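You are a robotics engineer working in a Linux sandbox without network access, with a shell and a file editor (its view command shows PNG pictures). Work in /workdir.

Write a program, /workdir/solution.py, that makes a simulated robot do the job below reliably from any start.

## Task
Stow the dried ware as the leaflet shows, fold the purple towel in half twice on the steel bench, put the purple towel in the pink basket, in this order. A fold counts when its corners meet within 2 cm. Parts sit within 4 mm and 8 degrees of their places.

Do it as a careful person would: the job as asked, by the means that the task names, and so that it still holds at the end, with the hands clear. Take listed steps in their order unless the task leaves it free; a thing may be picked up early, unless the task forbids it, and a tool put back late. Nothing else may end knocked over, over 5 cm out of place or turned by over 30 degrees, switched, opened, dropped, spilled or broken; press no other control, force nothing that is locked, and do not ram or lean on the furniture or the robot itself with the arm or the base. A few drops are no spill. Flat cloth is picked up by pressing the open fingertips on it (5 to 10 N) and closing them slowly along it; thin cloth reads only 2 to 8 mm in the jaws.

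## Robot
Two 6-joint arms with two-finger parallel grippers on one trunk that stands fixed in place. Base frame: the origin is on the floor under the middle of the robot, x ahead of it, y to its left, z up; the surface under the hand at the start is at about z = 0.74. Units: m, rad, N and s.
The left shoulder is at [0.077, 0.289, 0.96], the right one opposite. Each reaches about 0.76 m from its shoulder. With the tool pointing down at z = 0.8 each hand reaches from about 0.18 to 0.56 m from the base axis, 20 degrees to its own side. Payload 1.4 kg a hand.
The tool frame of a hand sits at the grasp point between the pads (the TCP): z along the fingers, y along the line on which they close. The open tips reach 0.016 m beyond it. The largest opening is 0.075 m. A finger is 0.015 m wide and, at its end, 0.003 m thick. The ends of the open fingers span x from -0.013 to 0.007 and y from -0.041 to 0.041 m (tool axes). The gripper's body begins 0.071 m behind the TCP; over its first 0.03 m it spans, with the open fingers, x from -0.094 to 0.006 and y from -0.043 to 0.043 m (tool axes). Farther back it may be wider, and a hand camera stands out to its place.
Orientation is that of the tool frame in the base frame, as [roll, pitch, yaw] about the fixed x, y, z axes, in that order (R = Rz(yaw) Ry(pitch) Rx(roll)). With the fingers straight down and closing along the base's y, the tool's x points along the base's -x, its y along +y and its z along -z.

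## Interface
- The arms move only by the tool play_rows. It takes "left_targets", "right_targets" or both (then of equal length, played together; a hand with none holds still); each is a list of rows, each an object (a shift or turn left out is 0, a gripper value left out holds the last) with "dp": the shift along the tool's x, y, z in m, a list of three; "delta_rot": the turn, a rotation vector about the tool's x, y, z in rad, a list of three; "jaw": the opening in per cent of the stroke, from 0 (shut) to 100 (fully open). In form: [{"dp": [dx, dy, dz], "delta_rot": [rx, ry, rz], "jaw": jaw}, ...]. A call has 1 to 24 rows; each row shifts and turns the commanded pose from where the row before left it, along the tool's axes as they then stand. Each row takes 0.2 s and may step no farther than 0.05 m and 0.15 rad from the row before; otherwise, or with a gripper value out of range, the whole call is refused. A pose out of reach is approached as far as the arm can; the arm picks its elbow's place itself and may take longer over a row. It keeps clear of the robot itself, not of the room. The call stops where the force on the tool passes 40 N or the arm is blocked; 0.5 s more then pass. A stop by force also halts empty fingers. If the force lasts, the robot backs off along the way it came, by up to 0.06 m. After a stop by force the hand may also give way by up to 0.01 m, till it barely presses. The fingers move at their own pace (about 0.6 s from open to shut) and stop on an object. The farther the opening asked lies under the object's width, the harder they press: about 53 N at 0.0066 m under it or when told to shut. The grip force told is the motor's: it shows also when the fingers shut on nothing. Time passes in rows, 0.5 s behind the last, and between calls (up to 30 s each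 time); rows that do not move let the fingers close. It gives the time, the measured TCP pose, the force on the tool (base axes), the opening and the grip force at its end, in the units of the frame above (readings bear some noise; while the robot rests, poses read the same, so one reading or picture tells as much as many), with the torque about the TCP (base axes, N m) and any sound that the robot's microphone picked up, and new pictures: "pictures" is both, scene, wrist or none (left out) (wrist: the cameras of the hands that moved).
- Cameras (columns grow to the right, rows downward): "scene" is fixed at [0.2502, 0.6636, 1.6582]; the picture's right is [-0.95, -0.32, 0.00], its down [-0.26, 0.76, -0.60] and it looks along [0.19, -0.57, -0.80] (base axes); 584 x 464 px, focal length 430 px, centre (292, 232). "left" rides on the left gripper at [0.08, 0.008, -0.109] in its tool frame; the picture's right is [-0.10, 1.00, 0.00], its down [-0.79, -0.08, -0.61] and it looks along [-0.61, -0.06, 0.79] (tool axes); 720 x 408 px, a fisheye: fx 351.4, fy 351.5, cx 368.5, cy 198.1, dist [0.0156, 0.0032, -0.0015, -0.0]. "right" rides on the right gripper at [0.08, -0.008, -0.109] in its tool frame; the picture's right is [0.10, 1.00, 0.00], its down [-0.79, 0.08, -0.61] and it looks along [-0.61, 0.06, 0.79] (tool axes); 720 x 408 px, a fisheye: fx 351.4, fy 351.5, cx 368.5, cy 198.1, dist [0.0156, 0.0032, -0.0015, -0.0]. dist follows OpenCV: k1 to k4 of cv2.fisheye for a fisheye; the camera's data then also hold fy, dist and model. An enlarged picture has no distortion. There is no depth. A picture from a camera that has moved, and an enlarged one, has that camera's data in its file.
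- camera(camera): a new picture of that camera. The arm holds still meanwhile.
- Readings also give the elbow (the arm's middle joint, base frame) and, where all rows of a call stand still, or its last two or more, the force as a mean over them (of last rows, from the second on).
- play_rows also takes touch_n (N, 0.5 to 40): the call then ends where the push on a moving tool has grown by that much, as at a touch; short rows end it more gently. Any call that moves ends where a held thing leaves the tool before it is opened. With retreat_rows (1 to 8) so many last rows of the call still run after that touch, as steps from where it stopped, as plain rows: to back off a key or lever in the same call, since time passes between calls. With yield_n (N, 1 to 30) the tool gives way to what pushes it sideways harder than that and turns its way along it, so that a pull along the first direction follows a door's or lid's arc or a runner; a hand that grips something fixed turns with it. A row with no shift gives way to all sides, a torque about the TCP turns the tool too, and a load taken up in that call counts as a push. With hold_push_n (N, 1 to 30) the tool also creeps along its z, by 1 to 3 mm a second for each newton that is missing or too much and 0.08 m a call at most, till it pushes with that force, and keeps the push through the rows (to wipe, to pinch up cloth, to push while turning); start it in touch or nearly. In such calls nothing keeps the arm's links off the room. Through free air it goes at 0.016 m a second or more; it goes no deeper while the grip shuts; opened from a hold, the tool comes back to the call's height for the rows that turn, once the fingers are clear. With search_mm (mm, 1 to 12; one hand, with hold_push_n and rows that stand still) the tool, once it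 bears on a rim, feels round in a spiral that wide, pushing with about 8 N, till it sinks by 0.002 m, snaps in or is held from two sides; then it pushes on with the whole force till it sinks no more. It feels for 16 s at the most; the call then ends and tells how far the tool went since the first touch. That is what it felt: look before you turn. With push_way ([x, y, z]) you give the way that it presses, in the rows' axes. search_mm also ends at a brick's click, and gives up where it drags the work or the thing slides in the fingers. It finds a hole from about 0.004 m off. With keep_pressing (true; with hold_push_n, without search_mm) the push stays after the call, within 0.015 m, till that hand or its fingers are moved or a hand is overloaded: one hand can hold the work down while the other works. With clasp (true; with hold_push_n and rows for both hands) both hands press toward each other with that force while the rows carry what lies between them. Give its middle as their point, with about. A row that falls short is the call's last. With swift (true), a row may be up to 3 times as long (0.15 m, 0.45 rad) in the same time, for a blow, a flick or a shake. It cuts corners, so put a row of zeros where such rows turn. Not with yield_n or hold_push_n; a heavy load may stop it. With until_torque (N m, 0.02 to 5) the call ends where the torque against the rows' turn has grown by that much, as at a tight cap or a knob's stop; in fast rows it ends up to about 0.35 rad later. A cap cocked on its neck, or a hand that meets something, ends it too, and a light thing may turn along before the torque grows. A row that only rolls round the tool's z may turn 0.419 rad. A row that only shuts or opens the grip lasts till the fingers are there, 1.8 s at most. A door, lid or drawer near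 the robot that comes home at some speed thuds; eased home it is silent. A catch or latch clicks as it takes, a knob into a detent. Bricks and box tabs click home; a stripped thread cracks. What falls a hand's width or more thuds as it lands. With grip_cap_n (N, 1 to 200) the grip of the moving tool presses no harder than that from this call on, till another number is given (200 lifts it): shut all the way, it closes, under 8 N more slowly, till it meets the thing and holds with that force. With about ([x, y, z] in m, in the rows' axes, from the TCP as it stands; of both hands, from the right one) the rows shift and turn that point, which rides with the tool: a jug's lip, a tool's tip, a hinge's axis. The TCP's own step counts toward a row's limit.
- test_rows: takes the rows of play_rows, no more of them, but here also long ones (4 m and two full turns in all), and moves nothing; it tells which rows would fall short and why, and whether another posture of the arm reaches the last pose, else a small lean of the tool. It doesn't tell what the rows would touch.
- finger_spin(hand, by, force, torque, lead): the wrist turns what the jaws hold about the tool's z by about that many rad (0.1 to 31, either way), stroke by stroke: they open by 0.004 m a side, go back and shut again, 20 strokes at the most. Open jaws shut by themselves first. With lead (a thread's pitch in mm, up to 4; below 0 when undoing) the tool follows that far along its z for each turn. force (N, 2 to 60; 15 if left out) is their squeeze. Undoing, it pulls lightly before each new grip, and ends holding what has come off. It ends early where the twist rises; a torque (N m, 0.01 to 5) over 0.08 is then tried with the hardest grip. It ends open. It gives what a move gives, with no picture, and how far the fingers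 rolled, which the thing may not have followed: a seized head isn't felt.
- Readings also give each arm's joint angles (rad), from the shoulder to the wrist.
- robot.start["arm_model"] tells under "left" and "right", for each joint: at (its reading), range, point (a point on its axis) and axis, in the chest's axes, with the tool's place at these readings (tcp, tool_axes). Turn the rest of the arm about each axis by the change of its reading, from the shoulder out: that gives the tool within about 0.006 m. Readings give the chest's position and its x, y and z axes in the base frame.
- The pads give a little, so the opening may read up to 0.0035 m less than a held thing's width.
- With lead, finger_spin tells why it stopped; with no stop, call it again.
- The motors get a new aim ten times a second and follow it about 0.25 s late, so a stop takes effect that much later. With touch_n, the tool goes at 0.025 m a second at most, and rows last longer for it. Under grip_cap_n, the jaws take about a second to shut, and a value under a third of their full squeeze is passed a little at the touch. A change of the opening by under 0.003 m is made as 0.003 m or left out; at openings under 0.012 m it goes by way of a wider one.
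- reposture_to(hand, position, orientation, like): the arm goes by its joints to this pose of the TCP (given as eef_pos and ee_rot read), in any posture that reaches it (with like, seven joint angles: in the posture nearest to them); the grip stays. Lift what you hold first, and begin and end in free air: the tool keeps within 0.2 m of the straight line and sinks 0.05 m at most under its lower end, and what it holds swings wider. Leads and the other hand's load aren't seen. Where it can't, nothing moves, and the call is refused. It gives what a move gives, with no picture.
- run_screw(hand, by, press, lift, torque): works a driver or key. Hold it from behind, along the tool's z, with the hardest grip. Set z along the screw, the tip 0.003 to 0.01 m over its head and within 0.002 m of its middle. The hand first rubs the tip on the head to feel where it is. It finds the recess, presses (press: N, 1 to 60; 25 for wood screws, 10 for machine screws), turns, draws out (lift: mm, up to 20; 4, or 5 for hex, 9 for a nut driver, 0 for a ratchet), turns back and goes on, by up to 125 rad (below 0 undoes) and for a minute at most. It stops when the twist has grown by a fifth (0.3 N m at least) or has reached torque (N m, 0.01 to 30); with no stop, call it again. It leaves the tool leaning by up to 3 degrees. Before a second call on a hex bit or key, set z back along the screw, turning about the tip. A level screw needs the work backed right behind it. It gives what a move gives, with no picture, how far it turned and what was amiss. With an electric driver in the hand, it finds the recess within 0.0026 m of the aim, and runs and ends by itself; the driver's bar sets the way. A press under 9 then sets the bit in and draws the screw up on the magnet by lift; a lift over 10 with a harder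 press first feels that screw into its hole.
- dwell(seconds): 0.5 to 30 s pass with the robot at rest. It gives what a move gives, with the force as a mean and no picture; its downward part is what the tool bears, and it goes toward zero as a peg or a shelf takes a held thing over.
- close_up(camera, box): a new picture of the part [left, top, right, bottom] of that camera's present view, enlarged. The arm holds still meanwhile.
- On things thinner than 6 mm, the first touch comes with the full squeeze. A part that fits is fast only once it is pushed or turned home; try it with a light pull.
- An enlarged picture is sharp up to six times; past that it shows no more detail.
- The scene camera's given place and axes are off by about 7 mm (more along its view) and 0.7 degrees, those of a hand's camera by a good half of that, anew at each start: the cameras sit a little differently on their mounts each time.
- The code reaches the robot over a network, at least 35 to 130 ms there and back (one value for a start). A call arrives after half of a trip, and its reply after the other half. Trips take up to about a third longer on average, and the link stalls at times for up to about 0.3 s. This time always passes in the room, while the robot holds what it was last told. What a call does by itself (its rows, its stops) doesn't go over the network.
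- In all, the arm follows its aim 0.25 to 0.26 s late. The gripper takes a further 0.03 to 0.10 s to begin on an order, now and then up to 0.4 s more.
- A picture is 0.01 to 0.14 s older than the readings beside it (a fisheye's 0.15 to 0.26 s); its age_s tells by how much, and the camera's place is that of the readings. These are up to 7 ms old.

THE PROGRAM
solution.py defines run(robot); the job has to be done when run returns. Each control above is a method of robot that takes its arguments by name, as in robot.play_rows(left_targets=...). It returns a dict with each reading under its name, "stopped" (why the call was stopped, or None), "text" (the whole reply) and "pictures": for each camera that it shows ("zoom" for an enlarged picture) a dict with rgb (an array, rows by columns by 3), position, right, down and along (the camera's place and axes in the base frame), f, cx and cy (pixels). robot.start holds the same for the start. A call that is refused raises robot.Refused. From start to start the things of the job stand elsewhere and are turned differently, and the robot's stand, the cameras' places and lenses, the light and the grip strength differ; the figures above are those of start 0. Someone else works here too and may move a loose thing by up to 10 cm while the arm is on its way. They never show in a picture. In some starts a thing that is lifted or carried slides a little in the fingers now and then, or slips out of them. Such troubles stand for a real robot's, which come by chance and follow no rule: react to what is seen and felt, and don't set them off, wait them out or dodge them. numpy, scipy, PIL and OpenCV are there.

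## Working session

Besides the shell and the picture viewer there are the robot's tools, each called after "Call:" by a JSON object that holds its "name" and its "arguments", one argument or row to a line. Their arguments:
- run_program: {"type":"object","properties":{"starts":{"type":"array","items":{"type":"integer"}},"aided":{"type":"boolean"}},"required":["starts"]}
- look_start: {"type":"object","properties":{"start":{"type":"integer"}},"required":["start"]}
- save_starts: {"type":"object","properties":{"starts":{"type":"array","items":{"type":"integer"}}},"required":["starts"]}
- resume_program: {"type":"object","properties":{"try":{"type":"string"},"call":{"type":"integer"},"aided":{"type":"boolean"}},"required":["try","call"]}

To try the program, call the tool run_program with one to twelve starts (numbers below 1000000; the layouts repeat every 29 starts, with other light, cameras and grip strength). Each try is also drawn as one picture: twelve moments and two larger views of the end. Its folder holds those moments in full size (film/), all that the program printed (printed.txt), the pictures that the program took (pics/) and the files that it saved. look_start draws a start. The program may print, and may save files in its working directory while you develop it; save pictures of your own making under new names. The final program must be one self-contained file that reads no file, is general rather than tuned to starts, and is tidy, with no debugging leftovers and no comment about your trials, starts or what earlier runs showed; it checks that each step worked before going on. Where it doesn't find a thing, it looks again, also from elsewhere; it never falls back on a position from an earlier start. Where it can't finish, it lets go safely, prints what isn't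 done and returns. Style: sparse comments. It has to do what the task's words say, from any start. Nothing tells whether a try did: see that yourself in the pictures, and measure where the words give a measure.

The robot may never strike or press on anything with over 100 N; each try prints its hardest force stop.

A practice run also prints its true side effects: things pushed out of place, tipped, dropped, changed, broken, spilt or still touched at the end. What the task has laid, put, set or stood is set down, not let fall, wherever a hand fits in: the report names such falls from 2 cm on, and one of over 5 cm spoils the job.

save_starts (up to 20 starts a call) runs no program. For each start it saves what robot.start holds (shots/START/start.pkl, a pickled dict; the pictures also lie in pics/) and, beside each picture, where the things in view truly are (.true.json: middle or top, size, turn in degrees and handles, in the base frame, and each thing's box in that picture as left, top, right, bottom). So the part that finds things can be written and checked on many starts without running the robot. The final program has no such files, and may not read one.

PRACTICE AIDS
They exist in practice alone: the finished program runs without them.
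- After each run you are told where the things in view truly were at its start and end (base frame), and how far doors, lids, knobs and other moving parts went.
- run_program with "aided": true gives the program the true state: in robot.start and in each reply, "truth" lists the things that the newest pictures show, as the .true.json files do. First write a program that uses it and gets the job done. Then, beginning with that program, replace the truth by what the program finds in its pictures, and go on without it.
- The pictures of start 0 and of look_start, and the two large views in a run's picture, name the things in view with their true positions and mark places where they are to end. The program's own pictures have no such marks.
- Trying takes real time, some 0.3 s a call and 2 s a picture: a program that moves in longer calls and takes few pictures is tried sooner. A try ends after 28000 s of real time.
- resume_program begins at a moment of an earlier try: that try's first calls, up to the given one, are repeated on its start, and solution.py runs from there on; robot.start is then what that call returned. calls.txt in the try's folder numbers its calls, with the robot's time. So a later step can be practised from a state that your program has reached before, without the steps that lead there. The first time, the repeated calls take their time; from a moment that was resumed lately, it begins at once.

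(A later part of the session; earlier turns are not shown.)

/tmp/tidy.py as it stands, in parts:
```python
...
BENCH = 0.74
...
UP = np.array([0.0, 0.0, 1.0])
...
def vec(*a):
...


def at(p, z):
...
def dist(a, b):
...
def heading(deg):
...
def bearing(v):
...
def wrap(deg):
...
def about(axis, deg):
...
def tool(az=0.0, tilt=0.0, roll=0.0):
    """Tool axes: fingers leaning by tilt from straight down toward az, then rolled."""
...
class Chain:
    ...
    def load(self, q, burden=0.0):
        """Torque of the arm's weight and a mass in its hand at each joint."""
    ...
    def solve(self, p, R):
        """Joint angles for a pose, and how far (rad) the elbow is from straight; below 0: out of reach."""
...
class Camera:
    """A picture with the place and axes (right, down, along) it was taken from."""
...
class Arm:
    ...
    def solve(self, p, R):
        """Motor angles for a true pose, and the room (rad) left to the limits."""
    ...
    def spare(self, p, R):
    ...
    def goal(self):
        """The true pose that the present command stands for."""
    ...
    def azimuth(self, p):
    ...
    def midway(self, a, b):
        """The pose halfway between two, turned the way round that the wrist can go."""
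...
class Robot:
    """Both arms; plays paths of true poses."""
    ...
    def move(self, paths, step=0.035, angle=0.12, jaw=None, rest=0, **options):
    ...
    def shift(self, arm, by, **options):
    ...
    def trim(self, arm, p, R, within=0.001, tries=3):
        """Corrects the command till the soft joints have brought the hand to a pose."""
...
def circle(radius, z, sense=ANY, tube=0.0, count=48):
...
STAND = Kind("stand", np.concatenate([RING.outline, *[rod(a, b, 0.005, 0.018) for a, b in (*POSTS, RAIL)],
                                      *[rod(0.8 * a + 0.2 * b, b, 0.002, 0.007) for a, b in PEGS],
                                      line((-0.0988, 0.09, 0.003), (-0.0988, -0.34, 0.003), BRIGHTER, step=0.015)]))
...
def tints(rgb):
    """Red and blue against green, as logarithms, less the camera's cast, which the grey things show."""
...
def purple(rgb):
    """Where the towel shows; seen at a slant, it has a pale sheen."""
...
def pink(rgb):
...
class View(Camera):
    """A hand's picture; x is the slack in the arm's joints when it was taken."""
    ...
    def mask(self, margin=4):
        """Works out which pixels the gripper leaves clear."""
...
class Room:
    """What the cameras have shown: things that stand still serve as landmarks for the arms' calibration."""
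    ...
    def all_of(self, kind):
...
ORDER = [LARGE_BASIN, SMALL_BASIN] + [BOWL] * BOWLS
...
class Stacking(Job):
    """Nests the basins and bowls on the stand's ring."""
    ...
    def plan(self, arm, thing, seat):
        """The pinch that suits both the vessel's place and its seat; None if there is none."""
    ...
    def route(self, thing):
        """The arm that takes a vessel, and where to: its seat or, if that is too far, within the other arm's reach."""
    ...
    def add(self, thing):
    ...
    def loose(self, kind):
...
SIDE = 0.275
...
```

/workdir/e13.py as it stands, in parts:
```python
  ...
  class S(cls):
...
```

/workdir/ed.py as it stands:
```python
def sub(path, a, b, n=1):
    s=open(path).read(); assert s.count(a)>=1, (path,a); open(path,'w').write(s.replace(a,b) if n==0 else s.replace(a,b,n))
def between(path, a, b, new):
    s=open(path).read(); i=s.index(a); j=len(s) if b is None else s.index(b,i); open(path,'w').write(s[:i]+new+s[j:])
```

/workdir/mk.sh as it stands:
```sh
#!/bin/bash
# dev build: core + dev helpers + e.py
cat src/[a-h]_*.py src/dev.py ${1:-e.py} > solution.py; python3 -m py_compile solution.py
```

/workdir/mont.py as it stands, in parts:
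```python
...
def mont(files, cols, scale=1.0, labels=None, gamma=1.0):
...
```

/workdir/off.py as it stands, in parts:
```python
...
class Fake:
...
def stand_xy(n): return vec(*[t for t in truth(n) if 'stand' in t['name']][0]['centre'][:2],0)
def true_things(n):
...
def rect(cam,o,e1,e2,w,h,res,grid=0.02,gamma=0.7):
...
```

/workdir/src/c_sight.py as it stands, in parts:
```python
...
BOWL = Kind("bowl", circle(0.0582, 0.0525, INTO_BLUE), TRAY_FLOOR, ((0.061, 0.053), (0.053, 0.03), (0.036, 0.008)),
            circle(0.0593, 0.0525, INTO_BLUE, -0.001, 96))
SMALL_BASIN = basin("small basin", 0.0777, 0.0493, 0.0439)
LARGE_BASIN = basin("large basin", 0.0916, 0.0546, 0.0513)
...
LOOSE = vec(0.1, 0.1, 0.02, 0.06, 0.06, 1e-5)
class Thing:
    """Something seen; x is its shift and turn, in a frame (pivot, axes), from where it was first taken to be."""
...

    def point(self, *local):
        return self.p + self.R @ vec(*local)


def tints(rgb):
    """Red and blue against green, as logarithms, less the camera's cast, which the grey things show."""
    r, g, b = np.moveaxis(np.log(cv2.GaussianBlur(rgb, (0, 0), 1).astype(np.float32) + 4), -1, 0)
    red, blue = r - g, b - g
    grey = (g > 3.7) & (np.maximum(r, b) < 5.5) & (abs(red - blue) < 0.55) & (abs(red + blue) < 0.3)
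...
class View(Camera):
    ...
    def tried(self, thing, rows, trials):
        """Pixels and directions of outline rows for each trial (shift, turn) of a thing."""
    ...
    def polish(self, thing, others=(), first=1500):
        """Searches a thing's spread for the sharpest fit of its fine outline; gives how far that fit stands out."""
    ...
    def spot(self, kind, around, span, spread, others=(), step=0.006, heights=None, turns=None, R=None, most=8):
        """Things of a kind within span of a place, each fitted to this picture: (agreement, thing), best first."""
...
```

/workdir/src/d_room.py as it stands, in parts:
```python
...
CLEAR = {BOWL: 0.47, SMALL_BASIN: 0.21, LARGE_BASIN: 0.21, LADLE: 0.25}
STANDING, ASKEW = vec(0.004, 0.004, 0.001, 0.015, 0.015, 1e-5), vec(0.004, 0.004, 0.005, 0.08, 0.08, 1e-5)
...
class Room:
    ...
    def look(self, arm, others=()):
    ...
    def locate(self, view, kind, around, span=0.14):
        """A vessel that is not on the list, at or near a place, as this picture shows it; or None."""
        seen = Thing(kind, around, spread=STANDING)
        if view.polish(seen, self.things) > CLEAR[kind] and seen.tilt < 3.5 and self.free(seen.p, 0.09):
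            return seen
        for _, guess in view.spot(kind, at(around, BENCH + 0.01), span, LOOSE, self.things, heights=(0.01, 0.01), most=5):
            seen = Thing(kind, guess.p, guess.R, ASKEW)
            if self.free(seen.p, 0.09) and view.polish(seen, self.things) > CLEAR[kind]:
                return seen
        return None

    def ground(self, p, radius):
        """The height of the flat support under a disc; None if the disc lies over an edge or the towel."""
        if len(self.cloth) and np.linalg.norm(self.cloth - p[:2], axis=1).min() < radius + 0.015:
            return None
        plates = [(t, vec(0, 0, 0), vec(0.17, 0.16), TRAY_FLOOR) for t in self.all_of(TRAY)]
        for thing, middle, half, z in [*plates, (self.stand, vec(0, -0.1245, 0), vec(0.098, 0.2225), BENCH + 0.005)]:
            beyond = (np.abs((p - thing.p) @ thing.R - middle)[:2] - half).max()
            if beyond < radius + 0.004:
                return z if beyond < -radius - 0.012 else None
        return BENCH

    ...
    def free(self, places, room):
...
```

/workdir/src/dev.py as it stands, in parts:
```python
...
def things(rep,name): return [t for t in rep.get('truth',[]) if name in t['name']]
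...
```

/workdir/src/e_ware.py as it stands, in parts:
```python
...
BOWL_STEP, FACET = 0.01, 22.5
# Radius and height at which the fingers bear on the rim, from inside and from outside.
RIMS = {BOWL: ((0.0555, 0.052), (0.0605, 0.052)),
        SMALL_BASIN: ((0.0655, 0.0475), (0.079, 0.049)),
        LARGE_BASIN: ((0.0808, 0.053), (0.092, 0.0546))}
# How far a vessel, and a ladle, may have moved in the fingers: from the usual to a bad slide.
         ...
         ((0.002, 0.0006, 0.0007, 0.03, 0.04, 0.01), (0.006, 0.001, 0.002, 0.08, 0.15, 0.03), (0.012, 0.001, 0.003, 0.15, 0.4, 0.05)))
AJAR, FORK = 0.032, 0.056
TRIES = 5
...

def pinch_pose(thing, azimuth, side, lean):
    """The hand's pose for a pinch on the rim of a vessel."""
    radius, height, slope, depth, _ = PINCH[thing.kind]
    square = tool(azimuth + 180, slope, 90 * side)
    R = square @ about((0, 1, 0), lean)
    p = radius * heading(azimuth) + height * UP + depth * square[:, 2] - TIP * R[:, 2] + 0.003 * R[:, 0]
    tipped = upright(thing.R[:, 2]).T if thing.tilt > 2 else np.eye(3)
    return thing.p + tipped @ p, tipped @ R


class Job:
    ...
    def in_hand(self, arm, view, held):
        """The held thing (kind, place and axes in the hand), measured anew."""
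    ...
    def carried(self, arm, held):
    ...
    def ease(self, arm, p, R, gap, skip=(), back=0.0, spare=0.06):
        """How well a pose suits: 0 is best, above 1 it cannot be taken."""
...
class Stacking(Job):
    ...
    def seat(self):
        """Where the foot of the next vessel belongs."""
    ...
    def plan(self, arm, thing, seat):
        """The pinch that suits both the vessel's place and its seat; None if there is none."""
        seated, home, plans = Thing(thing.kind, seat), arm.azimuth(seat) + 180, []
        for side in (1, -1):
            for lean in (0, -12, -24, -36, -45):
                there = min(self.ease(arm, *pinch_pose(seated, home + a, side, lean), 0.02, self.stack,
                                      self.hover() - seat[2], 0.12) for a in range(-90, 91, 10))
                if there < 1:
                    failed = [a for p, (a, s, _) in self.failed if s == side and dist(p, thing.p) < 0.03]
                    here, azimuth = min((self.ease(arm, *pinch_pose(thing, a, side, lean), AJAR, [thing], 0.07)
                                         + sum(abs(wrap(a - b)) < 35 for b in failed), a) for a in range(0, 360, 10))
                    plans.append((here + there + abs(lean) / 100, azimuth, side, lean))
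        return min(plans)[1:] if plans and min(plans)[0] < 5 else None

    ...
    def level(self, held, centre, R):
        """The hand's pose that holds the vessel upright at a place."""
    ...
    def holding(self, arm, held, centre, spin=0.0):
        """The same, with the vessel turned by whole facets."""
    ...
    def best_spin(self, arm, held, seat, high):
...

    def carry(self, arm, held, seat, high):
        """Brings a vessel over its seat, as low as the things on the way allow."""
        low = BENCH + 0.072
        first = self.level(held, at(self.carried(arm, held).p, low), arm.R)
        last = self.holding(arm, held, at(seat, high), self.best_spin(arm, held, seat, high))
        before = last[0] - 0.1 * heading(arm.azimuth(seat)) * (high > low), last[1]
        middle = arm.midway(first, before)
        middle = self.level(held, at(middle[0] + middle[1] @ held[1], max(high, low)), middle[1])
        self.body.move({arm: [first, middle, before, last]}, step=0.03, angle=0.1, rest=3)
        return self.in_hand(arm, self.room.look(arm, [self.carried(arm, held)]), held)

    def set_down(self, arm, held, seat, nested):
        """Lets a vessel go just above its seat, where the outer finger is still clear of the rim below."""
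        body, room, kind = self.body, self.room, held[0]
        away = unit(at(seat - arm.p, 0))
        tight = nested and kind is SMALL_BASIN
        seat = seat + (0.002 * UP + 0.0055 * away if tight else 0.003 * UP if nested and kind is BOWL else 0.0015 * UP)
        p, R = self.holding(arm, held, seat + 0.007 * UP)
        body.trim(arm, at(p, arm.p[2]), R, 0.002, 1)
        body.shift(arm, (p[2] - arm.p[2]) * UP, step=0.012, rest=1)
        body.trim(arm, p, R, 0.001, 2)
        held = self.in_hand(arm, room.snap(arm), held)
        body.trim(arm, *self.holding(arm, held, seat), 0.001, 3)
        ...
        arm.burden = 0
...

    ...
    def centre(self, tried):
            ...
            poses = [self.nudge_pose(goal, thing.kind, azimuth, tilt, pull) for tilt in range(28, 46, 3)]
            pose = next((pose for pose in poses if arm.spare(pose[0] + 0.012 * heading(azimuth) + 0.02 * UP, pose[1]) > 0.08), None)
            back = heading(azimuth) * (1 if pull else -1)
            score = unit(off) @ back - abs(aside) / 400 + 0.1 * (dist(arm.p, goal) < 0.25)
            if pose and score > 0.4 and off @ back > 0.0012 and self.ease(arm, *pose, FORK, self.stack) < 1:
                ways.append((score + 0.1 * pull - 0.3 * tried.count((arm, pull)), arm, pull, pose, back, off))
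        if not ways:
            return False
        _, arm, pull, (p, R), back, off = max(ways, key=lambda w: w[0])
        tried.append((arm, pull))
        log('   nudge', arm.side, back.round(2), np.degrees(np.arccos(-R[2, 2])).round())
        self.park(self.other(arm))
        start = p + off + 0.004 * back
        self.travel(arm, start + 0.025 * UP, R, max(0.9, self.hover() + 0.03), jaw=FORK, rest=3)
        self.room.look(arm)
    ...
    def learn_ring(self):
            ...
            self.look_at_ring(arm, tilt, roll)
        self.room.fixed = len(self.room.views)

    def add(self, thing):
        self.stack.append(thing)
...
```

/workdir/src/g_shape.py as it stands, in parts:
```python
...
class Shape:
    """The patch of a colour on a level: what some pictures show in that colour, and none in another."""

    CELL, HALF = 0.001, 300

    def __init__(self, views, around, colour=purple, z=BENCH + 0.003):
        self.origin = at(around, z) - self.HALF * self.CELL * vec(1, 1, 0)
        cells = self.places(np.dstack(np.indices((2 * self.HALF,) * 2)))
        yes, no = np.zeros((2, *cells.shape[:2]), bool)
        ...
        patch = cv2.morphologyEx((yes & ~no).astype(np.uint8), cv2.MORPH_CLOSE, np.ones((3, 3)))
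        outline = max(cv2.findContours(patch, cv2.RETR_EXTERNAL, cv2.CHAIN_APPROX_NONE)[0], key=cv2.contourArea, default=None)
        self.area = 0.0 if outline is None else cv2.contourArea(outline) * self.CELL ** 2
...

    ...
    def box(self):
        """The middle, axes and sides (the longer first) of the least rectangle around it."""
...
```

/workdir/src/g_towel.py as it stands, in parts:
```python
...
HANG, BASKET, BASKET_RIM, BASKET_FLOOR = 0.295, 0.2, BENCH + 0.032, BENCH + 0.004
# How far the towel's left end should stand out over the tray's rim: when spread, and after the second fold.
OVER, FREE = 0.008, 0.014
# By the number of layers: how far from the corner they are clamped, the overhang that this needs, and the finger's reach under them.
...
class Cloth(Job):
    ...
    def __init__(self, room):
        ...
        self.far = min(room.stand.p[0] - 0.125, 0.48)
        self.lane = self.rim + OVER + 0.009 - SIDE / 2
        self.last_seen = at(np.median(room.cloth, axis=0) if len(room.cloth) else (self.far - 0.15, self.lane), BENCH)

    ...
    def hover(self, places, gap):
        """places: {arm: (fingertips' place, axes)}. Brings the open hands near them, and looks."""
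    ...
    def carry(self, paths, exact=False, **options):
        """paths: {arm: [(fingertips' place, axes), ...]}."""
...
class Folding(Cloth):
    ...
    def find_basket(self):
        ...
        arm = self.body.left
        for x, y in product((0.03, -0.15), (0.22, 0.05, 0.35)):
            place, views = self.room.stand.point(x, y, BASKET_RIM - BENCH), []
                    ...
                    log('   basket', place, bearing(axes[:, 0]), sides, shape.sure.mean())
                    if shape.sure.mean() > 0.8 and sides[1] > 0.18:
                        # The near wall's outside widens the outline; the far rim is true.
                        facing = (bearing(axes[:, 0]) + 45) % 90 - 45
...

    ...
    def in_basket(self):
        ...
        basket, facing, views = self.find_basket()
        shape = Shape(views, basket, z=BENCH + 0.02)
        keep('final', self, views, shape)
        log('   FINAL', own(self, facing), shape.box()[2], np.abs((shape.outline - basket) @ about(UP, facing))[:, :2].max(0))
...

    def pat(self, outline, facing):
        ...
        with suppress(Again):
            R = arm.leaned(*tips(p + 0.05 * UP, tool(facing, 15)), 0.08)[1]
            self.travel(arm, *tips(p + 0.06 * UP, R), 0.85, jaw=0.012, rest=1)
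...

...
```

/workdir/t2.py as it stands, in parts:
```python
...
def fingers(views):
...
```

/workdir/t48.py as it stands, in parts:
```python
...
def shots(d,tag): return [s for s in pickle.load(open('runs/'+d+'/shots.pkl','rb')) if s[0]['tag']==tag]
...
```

```bash
cd /workdir && cp -r src src_088 && python3 - <<'E'
from ed import *
p='src/d_room.py'
between(p,'''        seen = Thing(kind, around, spread=STANDING)
        if view.polish''','''    def ground''','''        seen = Thing(kind, around, spread=STANDING)
        if view.polish(seen, self.things) > CLEAR[kind] and seen.tilt < 3.5 and self.free(seen.p, 0.09):
            return seen.accepted()
        for _, guess in view.spot(kind, at(around, BENCH + 0.01), span, LOOSE, self.things, heights=(0.01, 0.01), most=5):
            seen = Thing(kind, guess.p, guess.R, ASKEW)
            if self.free(seen.p, 0.09) and view.polish(seen, self.things) > CLEAR[kind]:
                return seen.accepted()
        return None

''')
sub('src/c_sight.py','''    def point(self, *local):
        return self.p + self.R @ vec(*local)
''','''    def point(self, *local):
        return self.p + self.R @ vec(*local)

    def accepted(self, firmness=1.0):
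        """Makes its present place the one from which later fits start."""
        self.mean, self.spread = self.x.copy(), self.spread / firmness
        return self
''')
p='src/e_ware.py'
sub(p,'''        self.room.fixed = len(self.room.views)
''','''        self.room.fixed = len(self.room.views)
        self.room.stand.accepted(vec(1000, 1000, 1, 1, 1, 1))
''')
sub(p,'''def pinch_pose(thing''','''def pinch_azimuths(kind):
    """A bowl is pinched in the middle of a facet, where it does not turn in the fingers."""
    return np.arange(FACET / 2, 360, FACET) if kind is BOWL else np.arange(0.0, 360, 10)


def pinch_pose(thing''')
sub(p,'''        seated, home, plans = Thing(thing.kind, seat), arm.azimuth(seat) + 180, []
''','''        seated, azimuths, plans = Thing(thing.kind, seat), pinch_azimuths(thing.kind), []
        near = azimuths[np.abs(wrap(azimuths - arm.azimuth(seat))) > 88]
''')
sub(p,'''                there = min(self.ease(arm, *pinch_pose(seated, home + a, side, lean), 0.02, self.stack,
                                      self.hover() - seat[2], 0.12) for a in range(-90, 91, 10))
''','''                there = min(self.ease(arm, *pinch_pose(seated, a, side, lean), 0.02, self.stack, self.hover() - seat[2], 0.1)
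                            for a in near)
''')
sub(p,'''a) for a in range(0, 360, 10))''','''a) for a in azimuths)''')
between(p,'''    def carry(self, arm, held, seat, high):''','''        return self.in_hand(arm, self.room.look(arm, [self''','''    def carry(self, arm, held, seat, high):
        """Brings a vessel almost over its seat: an arm that is stretched out sags and strays."""
        low, way = BENCH + 0.072, heading(arm.azimuth(seat))
        first = self.level(held, at(self.carried(arm, held).p, low), arm.R)
        p, R = self.holding(arm, held, at(seat, high), self.best_spin(arm, held, seat, high))
        before, over = ((p - SHORT * way + (0.02 * UP - back * way) * (high > low), R) for back in (0.085, 0.02))
        middle = arm.midway(first, before)
        middle = self.level(held, at(middle[0] + middle[1] @ held[1], high + 0.02), middle[1])
        self.body.move({arm: [first, middle, before, over, (p - SHORT * way, R)]}, step=0.03, angle=0.1, rest=3)
''')
sub(p,'''        body.trim(arm, at(p, arm.p[2]), R, 0.002, 1)
        body.shift(arm, (p[2] - arm.p[2]) * UP, step=0.012, rest=1)
''','''        short = SHORT * heading(arm.azimuth(seat))
        body.trim(arm, at(p - short, arm.p[2]), R, 0.002, 1)
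        down = arm.goal()[0] + short + (p[2] - arm.p[2]) * UP
        body.move({arm: [(down + 0.02 * UP, None), (down, None)]}, step=0.012, rest=1)
''')
sub(p,"AJAR, FORK = 0.032, 0.056","AJAR, FORK, SHORT = 0.032, 0.056, 0.014")
sub(p,'''RIMS = {BOWL: ((0.0555, 0.052), (0.0605, 0.052)),
        SMALL_BASIN: ((0.0655, 0.0475), (0.079, 0.049)),
        LARGE_BASIN: ((0.0808, 0.053), (0.092, 0.0546))}''','''RIMS = {BOWL: ((0.0547, 0.052), (0.06, 0.052)),
        SMALL_BASIN: ((0.0645, 0.0475), (0.0785, 0.049)),
        LARGE_BASIN: ((0.0803, 0.053), (0.0915, 0.0546))}''')
sub(p,'''            pose = next((pose for pose in poses if arm.spare(pose[0] + 0.012 * heading(azimuth) + 0.02 * UP, pose[1]) > 0.08), None)
''','''            spare = [arm.spare(p + 0.012 * heading(azimuth) + 0.02 * UP, R) for p, R in poses]
            pose = next((pose for least in (0.16, 0.08) for pose, room in zip(poses, spare) if room > least), None)
''')
sub(p,'''                ways.append((score + 0.1 * pull - 0.3 * tried.count((arm, pull)), arm, pull, pose, back, off))
''','''                ways.append((score + 0.1 * pull - 0.3 * sum(t[:2] == (arm, pull) for t in tried), arm, pull, pose, back, off))
''')
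sub(p,'''        tried.append((arm, pull))
''','''        # Where the same nudge has just fallen short, it goes farther by as much.
        extra = min(tried[-1][2] + 0.8 * off @ back, 0.007) if tried and tried[-1][:2] == (arm, pull) else 0.0
        tried.append((arm, pull, extra))
''')
sub(p,'''        start = p + off + 0.004 * back
''','''        start, p = p + off + 0.004 * back, p - extra * back
''')
sub(p,"""np.degrees(np.arccos(-R[2, 2])).round())""","""'x%.1f' % (extra * 1e3), np.degrees(np.arccos(-R[2, 2])).round())""")
p='src/g_towel.py'
sub(p,"OVER, FREE = 0.008, 0.014","OVER, FREE = 0.01, 0.014")
sub(p,"self.rim + OVER + 0.009 - SIDE / 2","self.rim + OVER + 0.007 - SIDE / 2")
E
for d in runs/08[578]_*; do echo -n "${d:14}:"; grep "REL edge" $d/log.txt | head -1 | cut -d']' -f1 | cut -d'[' -f2 | tr '\n' '|'; done; echo; grep -n "def keep" -A12 src/dev.py; grep -n "def rebuild\|def unkeep\|def views_of" -A12 *.py src/dev.py | head -40
```

```text
142:3.2 2.8|143:144:1.9 1.6|145:15.3 15. |146: 9.3 11.6|147:2.7 1.4|148:10.4  6.8|149:2.9 0.8|150:15.3 13. |151:9.3 9. |152:153:10.   7.1|155:3.9 2.8|156:1.1 1.4|157:1.  1.3|158:1.9 1.8|159:3.5 2.6|160:0.7 0.6|161:2.3 2.1|162:1.5 1.2|163:-0.5 -1. |164:14.8 13.4|165:2.3 3.6|166:4.1 4.4|167:10.8 10. |168:4.  1.7|169:17.8 16.4|170:3.5 2.7|171:13.6 10.3|172:-1.1  1. |173:4.9 3.9|174:12.2  9.9|175: 8.  10.8|176:13.9 15. |177:-4.3 -6.4|178:9.4 6.6|
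99:def keep(tag,job,views,shape):
100-    c=tlog(tag,job.room.robot.last,job.room) if tag=='see' else towel(job.room.robot.last,job.room)[0]
101-    if tag=='see' and c is not None: log('   GAPS',gaps(c))
102-    SHOTS.append([dict(tag=tag,data=dict(v.data,rgb=cv2.imencode('.png',v.rgb)[1]),p=v.p,R=v.R,hand=v.hand,gap=v.gap,truth=c,around=shape and shape.middle) for v in views])
103-def gaps(c):
104-    d=np.linalg.norm((c[:,None]-c)[...,:2],axis=2)
105-    return ' '.join('%s%s(%.0f %.0f %.0f)'%('ABCD'[i],'ABCD'[j],*((c[j]-c[i])*1e3)) for i in range(4) for j in range(i+1,4) if d[i,j]<.07)
106-def rel(tag,p,job,way,across,which):
107-    c=towel(job.room.robot.last,job.room)[0]
108-    if c is not None: log('   REL',tag,' '.join('%s(%.0f %.0f %.0f)'%(k,(c['ABCD'.index(k)]-p)@way*1e3,(c['ABCD'.index(k)]-p)@across*1e3,(c['ABCD'.index(k)][2]-.74)*1e3) for k in which))
109-def own(job,facing):
110-    c,t=towel(job.room.robot.last,job.room); R=about(UP,-facing-90)
111-    return t and ' '.join('%s(%.0f %.0f %.0f)'%('ABCD'[j],*(R@(c[j]-c[0])*1e3)) for j in (1,2,3))+' top %.0f MAX %.0f'%((t['top_z']-.74)*1e3,np.linalg.norm(c[:,None]-c,axis=2).max()*1e3)
```

```bash
cd /workdir && python3 - <<'E'
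from ed import *
p='src/g_shape.py'
sub(p,"colour=purple, z=BENCH + 0.003):","colour=purple, z=BENCH + 0.003, neck=1):")
sub(p,'''        outline = max(cv2.findContours''','''        patch = cv2.morphologyEx(patch, cv2.MORPH_OPEN, cv2.getStructuringElement(cv2.MORPH_ELLIPSE, (neck, neck)))
        outline = max(cv2.findContours''')
sub('src/g_towel.py','''        shape = Shape(views, basket, z=BENCH + 0.02)
''','''        # The basket's shaded wall can look purple too.
        shape = Shape(views, basket, z=BENCH + 0.02, neck=21)
''')
E
cat > t87.py <<'E'
import pickle,sys
from off import *
class V(Camera):
    def __init__(s,v):
        d=dict(v['data'],rgb=cv2.imdecode(v['data']['rgb'],1)); Camera.__init__(s,d,v['p'],v['R']); s.hand=v['hand']; s.gap=v['gap']; s.zoom=1; View.mask(s)
for d in sorted(glob.glob('runs/08[578]_*')):
    try: S=pickle.load(open(d+'/shots.pkl','rb'))
    except Exception: continue
    out=[]
    for s in S:
        if s and s[0]['tag']=='final':
            W=[V(v) for v in s]; b=Shape(W,s[0]['around'],pink,BASKET_RIM); place,axes,sides=b.box(); facing=(bearing(axes[:,0])+45)%90-45
            place=place+heading(facing)*(((b.outline-place)@heading(facing)).max()-BASKET/2)
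            for neck in (1,21):
                sh=Shape(W,place,z=BENCH+.02,neck=neck)
                out.append('%.0f %.0fx%.0f'%(np.abs((sh.outline-place)@about(UP,facing))[:,:2].max()*1e3,*sh.box()[2]*1e3))
            out.append('|')
    print(d[14:],*out)
E
python3 t87.py
```

```text
142 82 142x135 82 140x135 |
143
144 77 149x136 77 147x136 |
145 78 148x139 78 146x139 |
146 88 150x132 88 148x131 |
147 87 150x139 86 148x139 |
148 77 150x137 77 149x137 |
149 88 148x143 87 147x142 |
150 84 141x138 84 141x138 |
151 78 141x137 78 140x137 |
152
153 84 145x136 84 143x135 |
155 92 145x138 92 144x138 |
156 88 155x152 86 154x150 |
157 89 157x146 89 155x144 |
158 82 150x135 82 149x135 |
159 86 149x141 85 148x141 |
160 82 152x139 81 151x137 |
161 89 155x150 80 150x145 |
162 77 150x137 77 148x137 |
163 87 147x140 86 145x139 |
164 78 152x138 78 150x138 |
165 90 151x144 90 150x143 |
166 82 148x139 82 145x138 |
167 90 149x145 89 148x144 | 91 149x146 90 148x146 |
168 82 152x139 80 150x138 | 81 151x139 80 149x139 |
169 83 157x138 80 153x137 | 81 141x137 80 139x136 |
170 77 154x137 76 152x137 | 243 299x193 193 242x186 |
171 83 147x138 83 146x138 | 84 148x140 83 146x139 |
172 80 150x137 80 148x137 | 83 139x130 83 137x130 |
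173 81 155x140 78 153x138 | 78 154x139 76 152x138 |
174 79 150x136 79 148x135 | 79 150x136 79 146x135 |
175 86 152x138 85 150x138 | 86 152x139 86 150x139 |
176 82 141x134 82 140x134 | 81 148x139 81 148x138 |
177
178 84 148x147 76 146x139 | 80 142x138 76 138x138 |
```

```bash
cd /workdir && cat > t88.py <<'E'
from off import *
import collections
for n in (0,1,2,4,6,9):
    b=Robot(Fake(n)); room=Room(b); S=stand_xy(n); room.things=true_things(n); room.stand=Thing(STAND,S+(0,.1242,BENCH)); room.things.append(room.stand)
    room.left_bound=max(t.p[1] for t in room.all_of(BOWL))+.095
    job=Stacking(room); out=[]
    for kind in ORDER:
        thing=min(job.loose(kind),key=lambda t:dist(t.p,room.stand.p))
        arm,seat,nested=job.route(thing); pinch=job.plan(arm,thing,seat)
        if not nested:
            out.append('relay'); room.things.remove(thing); thing=Thing(kind,seat); room.things.append(thing); arm,seat,nested=job.route(thing); pinch=job.plan(arm,thing,seat)
        p,R=pinch_pose(thing,*pinch); held=(kind,R.T@(thing.p-p),R.T@thing.R); room.things.remove(thing)
        arm.reply=dict(arm.reply); arm.reply[arm.side+'_joint angles']=np.insert(arm.solve(p,R)[0],2,0)
        spin=job.best_spin(arm,held,seat,job.hover()); p2,R2=job.holding(arm,held,seat,spin); way=heading(arm.azimuth(seat))
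        out.append('%s%s az%.0f s%d l%d sp%.2f>%.2f/%.2f/%.2f'%(kind.name[0],arm.side[0],*pinch,arm.spare(p,R),arm.spare(p2+.03*UP,R2),arm.spare(p2+(job.hover()-seat[2])*UP-SHORT*way,R2),arm.spare(p2+(job.hover()-seat[2]+.02)*UP-(SHORT+.02)*way,R2)))
        job.add(Thing(kind,seat))
    print(n,S[:2].round(3),'\n   '+'\n   '.join(out))
E
python3 t88.py
```

```text
0 [ 0.595 -0.131] 
   lr az80 s1 l0 sp0.79>0.69/0.82/0.94
   sr az60 s1 l0 sp0.60>0.74/0.82/0.98
   bl az101 s1 l0 sp0.83>0.64/0.65/0.65
   bl az259 s-1 l0 sp0.74>0.49/0.49/0.49
   bl az214 s-1 l0 sp0.87>0.49/0.49/0.49
   bl az34 s1 l0 sp0.66>0.54/0.60/0.65
   bl az304 s-1 l0 sp0.73>0.49/0.49/0.49
   br az34 s1 l0 sp0.61>0.47/0.47/0.47
1 [ 0.645 -0.081] 
   lr az90 s1 l0 sp0.80>0.70/0.70/0.71
   sr az80 s1 l0 sp0.66>0.65/0.75/0.89
   bl az101 s1 l0 sp0.61>0.31/0.31/0.31
   bl az169 s-1 l0 sp0.33>0.36/0.36/0.36
   bl az214 s-1 l0 sp1.02>0.36/0.36/0.36
   bl az56 s1 l0 sp0.67>0.31/0.31/0.31
   bl az259 s-1 l0 sp0.62>0.36/0.36/0.36
   br az11 s1 l-45 sp0.71>0.44/0.52/0.67
2 [ 0.595 -0.08 ] 
   lr az80 s1 l0 sp0.69>0.94/0.95/0.96
   sr az70 s1 l0 sp0.61>0.70/0.79/0.96
   bl az101 s1 l0 sp0.76>0.73/0.74/0.74
   bl az259 s-1 l0 sp0.84>0.70/0.76/0.75
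   bl az214 s-1 l0 sp0.85>0.67/0.73/0.71
   bl az34 s1 l0 sp0.64>0.73/0.74/0.72
   bl az304 s-1 l0 sp0.79>0.60/0.65/0.64
   br az34 s1 l0 sp0.65>0.30/0.35/0.48
4 [ 0.595 -0.181] 
   lr az70 s1 l0 sp0.47>0.65/0.78/0.89
   sr az50 s1 l0 sp0.54>0.72/0.80/0.92
   bl az169 s-1 l0 sp0.92>0.38/0.45/0.57
   bl az259 s-1 l0 sp0.63>0.35/0.43/0.57
   bl az214 s-1 l0 sp0.94>0.32/0.39/0.53
   bl az34 s1 l0 sp0.67>0.29/0.35/0.49
   bl az304 s-1 l0 sp0.67>0.25/0.31/0.44
   br az34 s1 l0 sp0.53>0.64/0.64/0.62
6 [ 0.645 -0.031] 
   lr az90 s1 l0 sp0.69>0.64/0.76/0.77
   sr az90 s1 l0 sp0.66>0.51/0.62/0.76
   bl az101 s1 l0 sp0.53>0.42/0.49/0.64
   bl az191 s1 l0 sp0.43>0.40/0.40/0.40
   bl az214 s-1 l0 sp0.89>0.47/0.54/0.68
   bl az56 s1 l0 sp0.62>0.40/0.40/0.40
   bl az259 s-1 l0 sp0.60>0.40/0.45/0.58
   br az11 s1 l-45 sp0.69>0.28/0.36/0.51
9 [ 0.645 -0.13 ] 
   lr az80 s1 l0 sp0.49>0.82/0.83/0.83
   sr az70 s1 l0 sp0.62>0.71/0.81/0.98
   bl az101 s1 l0 sp0.67>0.23/0.23/0.23
   bl az169 s-1 l0 sp0.40>0.20/0.29/0.44
   bl az169 s1 l-24 sp0.82>0.29/0.37/0.52
   bl az56 s1 l-36 sp0.45>0.50/0.58/0.73
   bl az326 s-1 l-36 sp0.82>0.55/0.62/0.76
   br az11 s1 l-36 sp0.85>0.57/0.64/0.77
```

```bash
cd /workdir && cat > t89.py <<'E'
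exec(open('t87.py').read().split('for d in')[0])
S=pickle.load(open('runs/088_start170/shots.pkl','rb'))
F=[s for s in S if s and s[0]['tag']=='final']; ims=[]
for s in F:
    for v in s:
        w=V(v); im=w.rgb[...,::-1].copy(); m=purple(w.rgb); k=pink(w.rgb)
        for mm,col in ((m,(0,255,0)),(k,(0,255,255))): cv2.drawContours(im,cv2.findContours(mm.astype(np.uint8),cv2.RETR_LIST,cv2.CHAIN_APPROX_NONE)[0],-1,col,1)
        ims.append(np.ascontiguousarray(im[::-1,::-1])); ims.append(np.ascontiguousarray((255*(w.rgb[::-1,::-1,::-1]/255.)**.6).astype(np.uint8)))
        r,b=tints(w.rgb)
cv2.imwrite('v/a.png',mont(ims,2,1))
print([len(s) for s in F])
E
python3 t89.py
```

```text
[2, 1]
```

View /workdir/v/a.png

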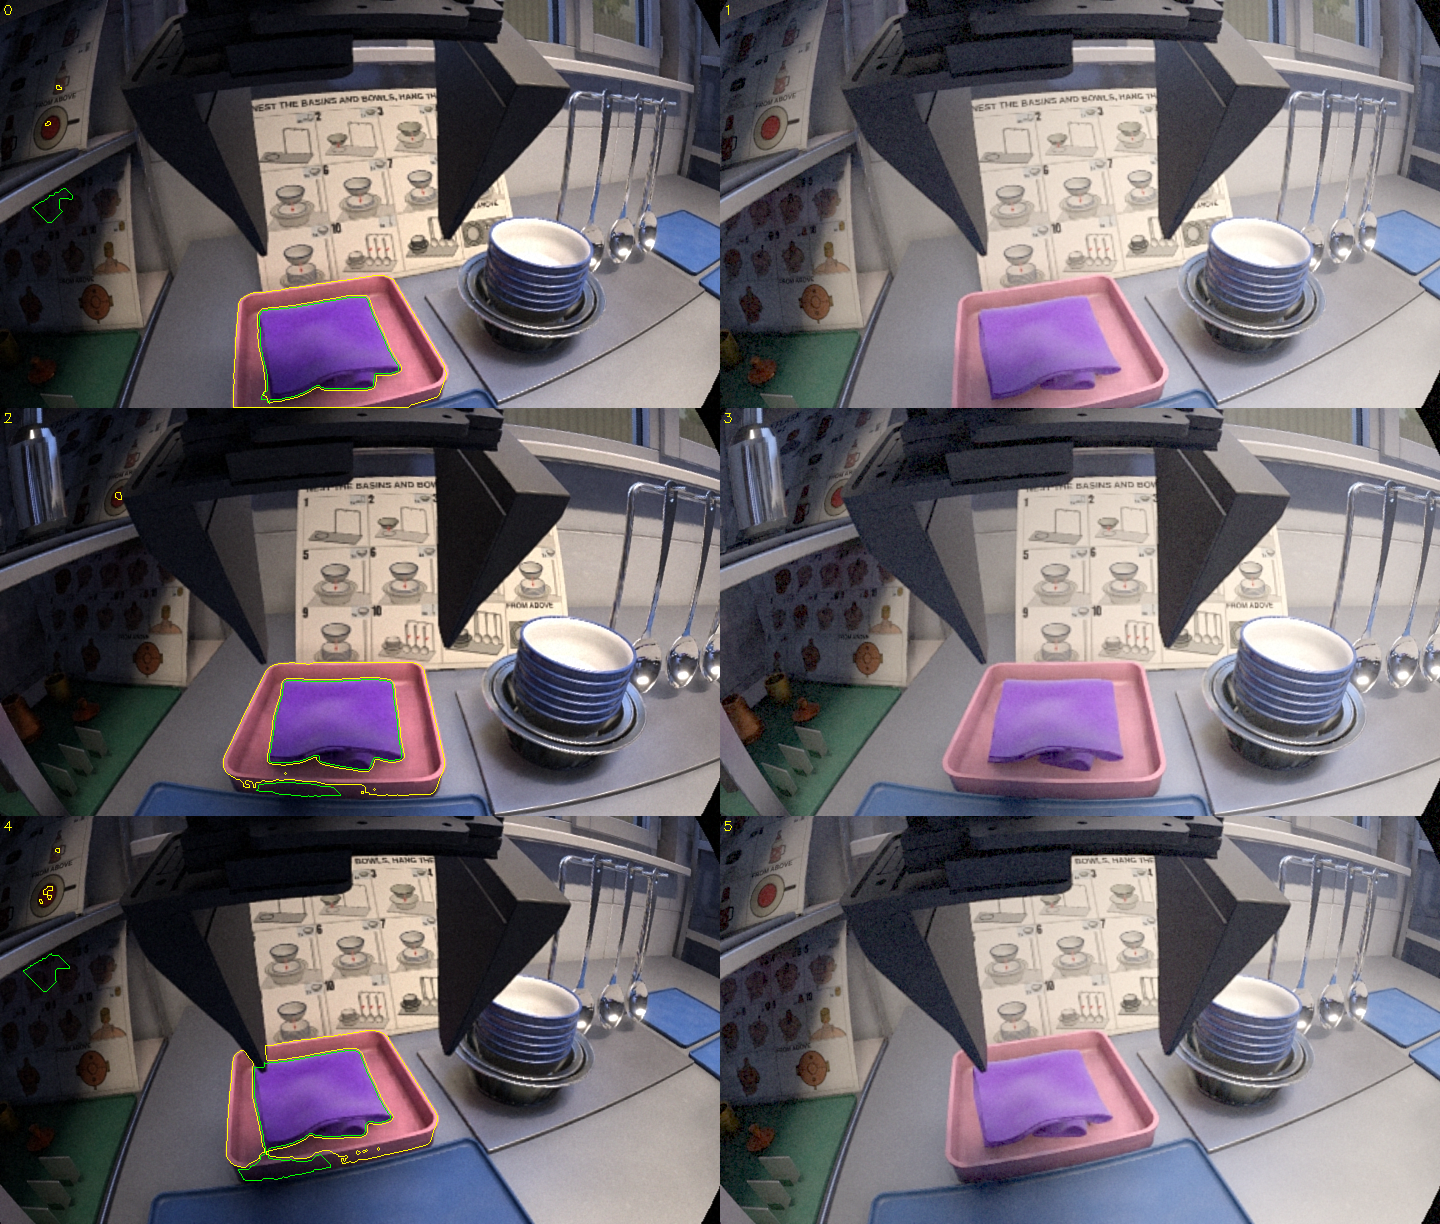

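```bash
cd /workdir && python3 - <<'E'
from ed import *
p='src/g_shape.py'
sub(p,"    CELL, HALF = 0.001, 300\n","    CELL = 0.001\n")
sub(p,"z=BENCH + 0.003, neck=1):","z=BENCH + 0.003, reach=0.3, neck=1):")
sub(p,"at(around, z) - self.HALF * self.CELL * vec(1, 1, 0)","at(around, z) - reach * vec(1, 1, 0)")
sub(p,"np.indices((2 * self.HALF,) * 2)","np.indices((round(2 * reach / self.CELL),) * 2)")
sub('src/g_towel.py','''        # The basket's shaded wall can look purple too.
        shape = Shape(views, basket, z=BENCH + 0.02, neck=21)
''','''        # Shaded walls, the basket's too, can look purple.
        shape = Shape(views, basket, z=BENCH + 0.02, reach=0.16, neck=15)
''')
s=open('t87.py').read().replace("for neck in (1,21):","for reach,neck in ((.3,1),(.16,1),(.16,15)):").replace("neck=neck","reach=reach,neck=neck").replace("b=Shape(W,s[0]['around'],pink","b=Shape(W,vec(*s[0]['truth'].mean(0)) if s[0]['truth'] is not None else s[0]['around'],pink").replace("08[578]_*","088_*")
open('t87.py','w').write(s)
E
grep -n "HALF" src/*.py; python3 t87.py; ./mk.sh e11.py; python3 strip.py /tmp/s.py
```

```text
167 90 149x145 90 149x145 90 148x144 | 91 149x147 91 149x147 90 148x147 |
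168 82 152x139 82 152x139 80 150x139 | 81 151x139 81 151x139 80 150x139 |
169 82 157x138 82 157x138 80 154x137 | 81 141x137 81 141x137 81 141x136 |
170 76 153x137 76 153x137 76 152x137 | 151 299x193 151 299x193 143 242x186 |
171 83 147x138 83 147x138 83 147x138 | 84 147x140 84 147x140 84 146x140 |
172 80 150x137 80 150x137 80 149x137 | 83 139x130 83 139x130 83 138x130 |
173 81 155x139 81 155x139 78 153x139 | 78 154x139 78 154x139 77 153x137 |
174 80 150x136 80 150x136 80 149x136 | 80 149x136 80 149x136 80 147x136 |
175 86 153x138 86 153x138 85 151x138 | 86 152x138 86 152x138 86 151x138 |
176 82 141x134 82 141x134 82 140x134 | 81 148x139 81 148x139 81 148x139 |
177
178 84 148x147 84 148x147 76 147x139 | 80 142x137 80 142x137 76 138x138 |
undefined set() unused set() 2462 lines, longest 140
```

```bash
cd /workdir && cat > t89.py <<'E'
exec(open('t87.py').read().split('for d in')[0])
S=pickle.load(open('runs/088_start170/shots.pkl','rb'))
F=[s for s in S if s and s[0]['tag']=='final']; ims=[]
for s in F:
    c=s[0]['truth'].mean(0); print(c,s[0]['around'])
    for v in s:
        w=V(v); o=vec(.65+.3,c[1]+.35,BENCH+.02); im=rect(w,o,(0,-1,0),(-1,0,0),.7,.7,.0015,.02)
        sh=Shape([w],s[0]['around'],z=BENCH+.02); print(w.p,sh.box()[2],sh.middle)
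        for p in sh.outline: cv2.circle(im,(int((o[1]-p[1])/.0015),int((o[0]-p[0])/.0015)),1,(0,255,0),-1)
        ims.append(im)
cv2.imwrite('v/a.png',mont(ims,3,1))
E
python3 t89.py; grep -n "basket\|FINAL\|END\|AGAIN\|STOP" runs/088_start170/log.txt | tail -12
```

```text
[0.6189 0.302  0.751 ] [0.6823 0.2426 0.76  ]
[0.3885 0.259  1.0345] [0.1525 0.139 ] [0.6819 0.2435 0.76  ]
[0.3779 0.1935 1.005 ] [0.1554 0.139 ] [0.6816 0.2422 0.76  ]
[0.6194 0.3027 0.7503] [0.8324 0.2282 0.76  ]
[0.3903 0.2581 1.037 ] [0.2992 0.1931] [0.8324 0.2282 0.76  ]
23:   AGAIN it is not where it was
27:   AGAIN it is not where it was
33:   AGAIN it was moved
36:   AGAIN it is not where it was
279:   STOP play_rows stopped in row 8 (left hand): the held thing left the tool; the commanded pose is now the measured one
333:   basket [0.6709 0.2358 0.74  ] 0.0 [0.2184 0.2049] 0.8469387755102041
346:   basket [0.6709 0.2364 0.74  ] 0.23210589587665234 [0.217  0.2052] 0.7971576227390181
347:   basket [0.6696 0.2375 0.74  ] 179.9545593259919 [0.2186 0.2039] 1.0
348:   FINAL B(-7 3 4) C(-4 1 11) D(-4 -4 -3) top 30 MAX 15 [0.1527 0.1376] [0.076 0.077]
349:   basket [0.8202 0.215  0.74  ] 0.0 [0.3155 0.2883] 0.8320649416539827
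350:   FINAL B(-6 4 3) C(-3 2 9) D(-4 -4 -3) top 28 MAX 13 [0.2991 0.1931] [0.2103 0.1198]
351:END 3 GiveUp('the towel does not lie folded within the basket') 1250.4
```

View /workdir/v/a.png

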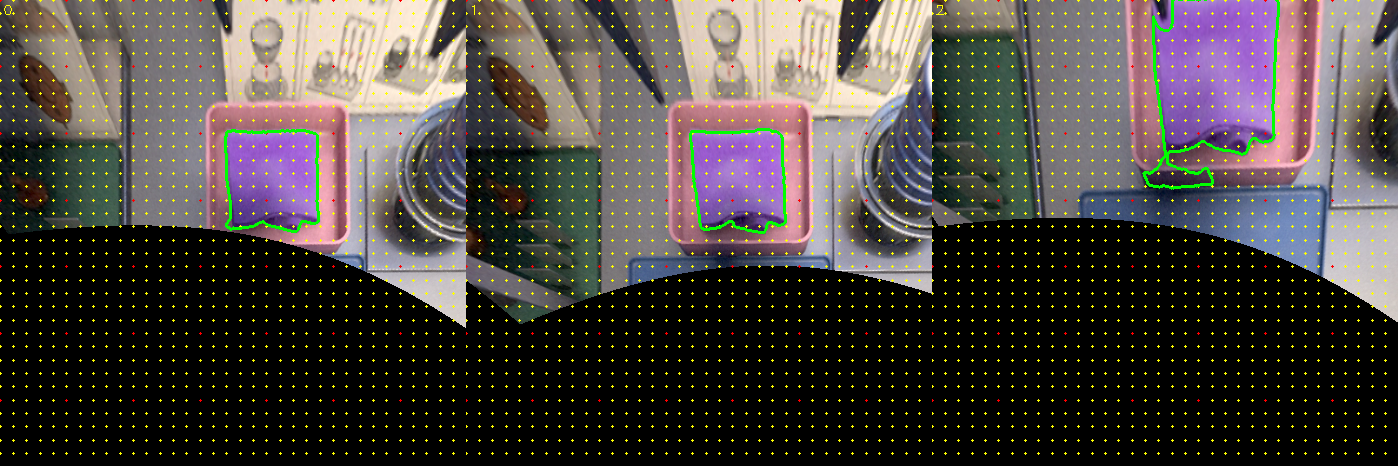

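```bash
cd /workdir && cat > t90.py <<'E'
import pickle,sys,glob,numpy as np
from scipy.spatial.transform import Rotation as Ro
np.set_printoptions(precision=3,suppress=True,linewidth=200)
start,calls=pickle.load(open('runs/088_start170/tape.pkl','rb'))
for n,k,r in calls[-14:]:
    print(n,len(k.get('left_targets',[])),r.get('time_s'),r.get('left_eef_pos'),r.get('left_ee_rot'),r.get('left_joint angles'),r.get('stopped'),{c:(p.get('age_s'),np.round(p['position'],3),np.round(p['along'],3)) for c,p in r.get('pictures',{}).items()})
print(calls[-3][2]['text'][:900])
E
python3 t90.py
```

```text
play_rows 6 1230.4 [0.5918, 0.2472, 0.8234] [-2.478, 0.248, -1.375] [0.145, 0.674, 0.0, 1.742, 0.129, 1.969, 1.702] None {}
play_rows 22 1235.4 [0.5077, 0.233, 0.9739] [-3.132, 0.461, 3.026] [0.148, 0.443, 0.0, 1.328, 0.911, 1.576, 0.03] None {}
camera 0 None None None None None {'left': (0.177, array([0.389, 0.255, 1.037]), array([ 0.884, -0.168, -0.437]))}
play_rows 6 1238.0 [0.4986, 0.2028, 0.9439] [3.122, 0.454, -2.993] [0.253, 0.463, 0.0, 1.41, 0.853, 1.761, 0.367] None {}
camera 0 None None None None None {'left': (0.184, array([0.379, 0.19 , 1.008]), array([ 0.892,  0.09 , -0.444]))}
play_rows 8 1241.3 [0.6134, 0.2856, 0.8138] [-3.134, 0.337, -3.124] [0.024, 1.175, 0.0, 0.663, 0.967, 1.578, 0.04] None {}
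play_rows 3 1242.5 [0.6146, 0.2857, 0.7812] [-3.133, 0.344, -3.124] [0.024, 1.192, 0.0, 0.761, 0.846, 1.576, 0.04] None {}
play_rows 5 1244.1 [0.6131, 0.2865, 0.7611] [-3.135, 0.338, -3.124] [0.023, 1.215, 0.0, 0.794, 0.792, 1.576, 0.038] None {}
play_rows 4 1245.4 [0.614, 0.2859, 0.7567] [-3.133, 0.346, -3.124] [0.024, 1.216, 0.0, 0.808, 0.771, 1.576, 0.038] None {}
play_rows 4 1246.8 [0.6138, 0.2867, 0.8062] [-3.134, 0.335, -3.124] [0.023, 1.182, 0.0, 0.681, 0.944, 1.576, 0.037] None {}
reposture_to 0 1247.6 [0.6152, 0.2864, 0.8139] [-3.134, 0.342, -3.126] [0.023, 1.178, 0.0, 0.656, 0.965, 1.576, 0.038] None {}
play_rows 11 1250.4 [0.5101, 0.2313, 0.9773] [-3.131, 0.473, 3.021] [0.15, 0.443, 0.0, 1.316, 0.909, 1.574, 0.026] None {}
camera 0 None None None None None {'left': (0.177, array([0.39 , 0.254, 1.039]), array([ 0.885, -0.174, -0.431]))}
play_rows 8 1253.5 [0.2582, 0.3244, 0.9697] [-3.131, -0.079, -3.128] [-0.105, -0.035, 0.0, 1.916, 1.339, 1.567, -0.091] None {}
time_s: 1250.4
left_eef_pos: [0.5101, 0.2313, 0.9773]
left_ee_rot: [-3.131, 0.473, 3.021]
left_force: [-3.9, 0.8, -1.1]
left_mean force: [-2.57, 0.63, -1.03]
left_ft_torque: [0.0, -0.02, 0.0]
left_finger_gap: 0.0749
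left_grip_force: 0.0
left_joint angles: [0.15, 0.443, 0.0, 1.316, 0.909, 1.574, 0.026]
left_elbow: [0.192, 0.2801, 1.1981]
right_eef_pos: [0.2554, -0.3323, 0.9698]
right_ee_rot: [-3.117, 0.012, -3.132]
right_force: [0.0, 0.6, -0.6]
right_mean force: [0.28, -0.19, -0.2]
right_ft_torque: [0.03, -0.02, -0.02]
right_finger_gap: 0.0
right_grip_force: 45.6
right_joint angles: [-0.117, -0.131, 0.0, 1.986, 1.271, 1.593, -0.126]
right_elbow: [0.0458, -0.2981, 1.222]
left joints allow a turn about the tool's z of: [2.094, -2.094]
chest position: [0.0001, 0.0002, 0.9599]
chest axes: [[1.0, 0.0, 0.0], [0.0, 1.0, 0.0], [0.0, 0.0, 1.0]]
```

```bash
cd /workdir && cp src_088/g_shape.py src/g_shape.py && python3 - <<'E'
from ed import *
p='src/g_shape.py'
sub(p,"colour=purple, z=BENCH + 0.003):","colour=purple, z=BENCH + 0.003, neck=1):")
sub(p,'''        outline = max(cv2.findContours''','''        patch = cv2.morphologyEx(patch, cv2.MORPH_OPEN, cv2.getStructuringElement(cv2.MORPH_ELLIPSE, (neck, neck)))
        outline = max(cv2.findContours''')
p='src/g_towel.py'
sub(p,'''        # Shaded walls, the basket's too, can look purple.
        shape = Shape(views, basket, z=BENCH + 0.02, reach=0.16, neck=15)
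''','''        # The basket's shaded wall can look purple too.
        shape = Shape(views, basket, z=BENCH + 0.02, neck=15)
''')
sub(p,"for x, y in product((0.03, -0.15), (0.22, 0.05, 0.35)):","for x, y in product((0.03, -0.15), (0.22, 0.2, 0.05, 0.35)):")
sub(p,'''                    if shape.sure.mean() > 0.8 and sides[1] > 0.18:
''','''                    if sides[0] > BASKET + 0.035:
                        break
                    if shape.sure.mean() > 0.8 and sides[1] > BASKET - 0.02:
''')
sub(p,"tool(facing, 15)), 0.08)[1]","tool(facing, 15)), 0.2)[1]")
E
grep -h "basket \[" runs/08[578]_*/log.txt | sed 's/.*\] [-0-9.e]* \[//' | awk '{print $1}' | sort -n | tail -8 | tr '\n' ' '; ./mk.sh e11.py; python3 strip.py /tmp/s.py; grep -n "    def run" -B3 -A22 src/f_ladles.py | tail -40
```

```text
0.2214 0.2218 0.2221 0.2229 0.2238 0.2246 0.3155 0.3173 undefined set() unused set() 2464 lines, longest 140
364-                self.put_back()
365-        raise GiveUp("a ladle could not be hung")
366-
367:    def run(self):
368-        for peg, back, tilt, doubt in ((1, 0.1, 70, 0.05), (0, 0.04, 90, 0.04), (2, 0.05, 90, 0.02)):
369-            self.face(peg, back, tilt)
370-            self.room.take_in(self.room.snap(self.arm), doubt)
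371-        self.body.shift(self.arm, -0.08 * self.arm.R[:, 2])
372-        for peg in range(LADLES):
373-            self.fill(peg, False)
374-        for peg in reversed(range(LADLES - 1)):
375-            self.fill(peg, True)
376-        self.body.shift(self.arm, -0.04 * self.arm.R[:, 2])
377-        self.park(self.arm)
```

```bash
cd /workdir && grep -B2 -A3 "0.3173" runs/08[578]_*/log.txt | cut -c1-200
```

```text
runs/088_start169/log.txt-   basket [0.6789 0.2765 0.74  ] 0.0 [0.2229 0.207 ] 0.9527363184079602
runs/088_start169/log.txt-   FINAL B(1 -12 5) C(4 -16 7) D(3 -12 -3) top 40 MAX 18 [0.1568 0.1376] [0.0827 0.0748]
runs/088_start169/log.txt:   basket [0.8208 0.2435 0.74  ] 0.0 [0.3173 0.229 ] 0.7981438515081206
runs/088_start169/log.txt-   basket [0.7257 0.1976 0.74  ] 0.6089239716523757 [0.1269 0.0411] 1.0
runs/088_start169/log.txt-   basket [0.7235 0.1981 0.74  ] 0.0 [0.1229 0.0411] 1.0
runs/088_start169/log.txt-   basket [0.695  0.2786 0.74  ] 89.91996765127726 [0.2075 0.191 ] 0.899402390438247
```

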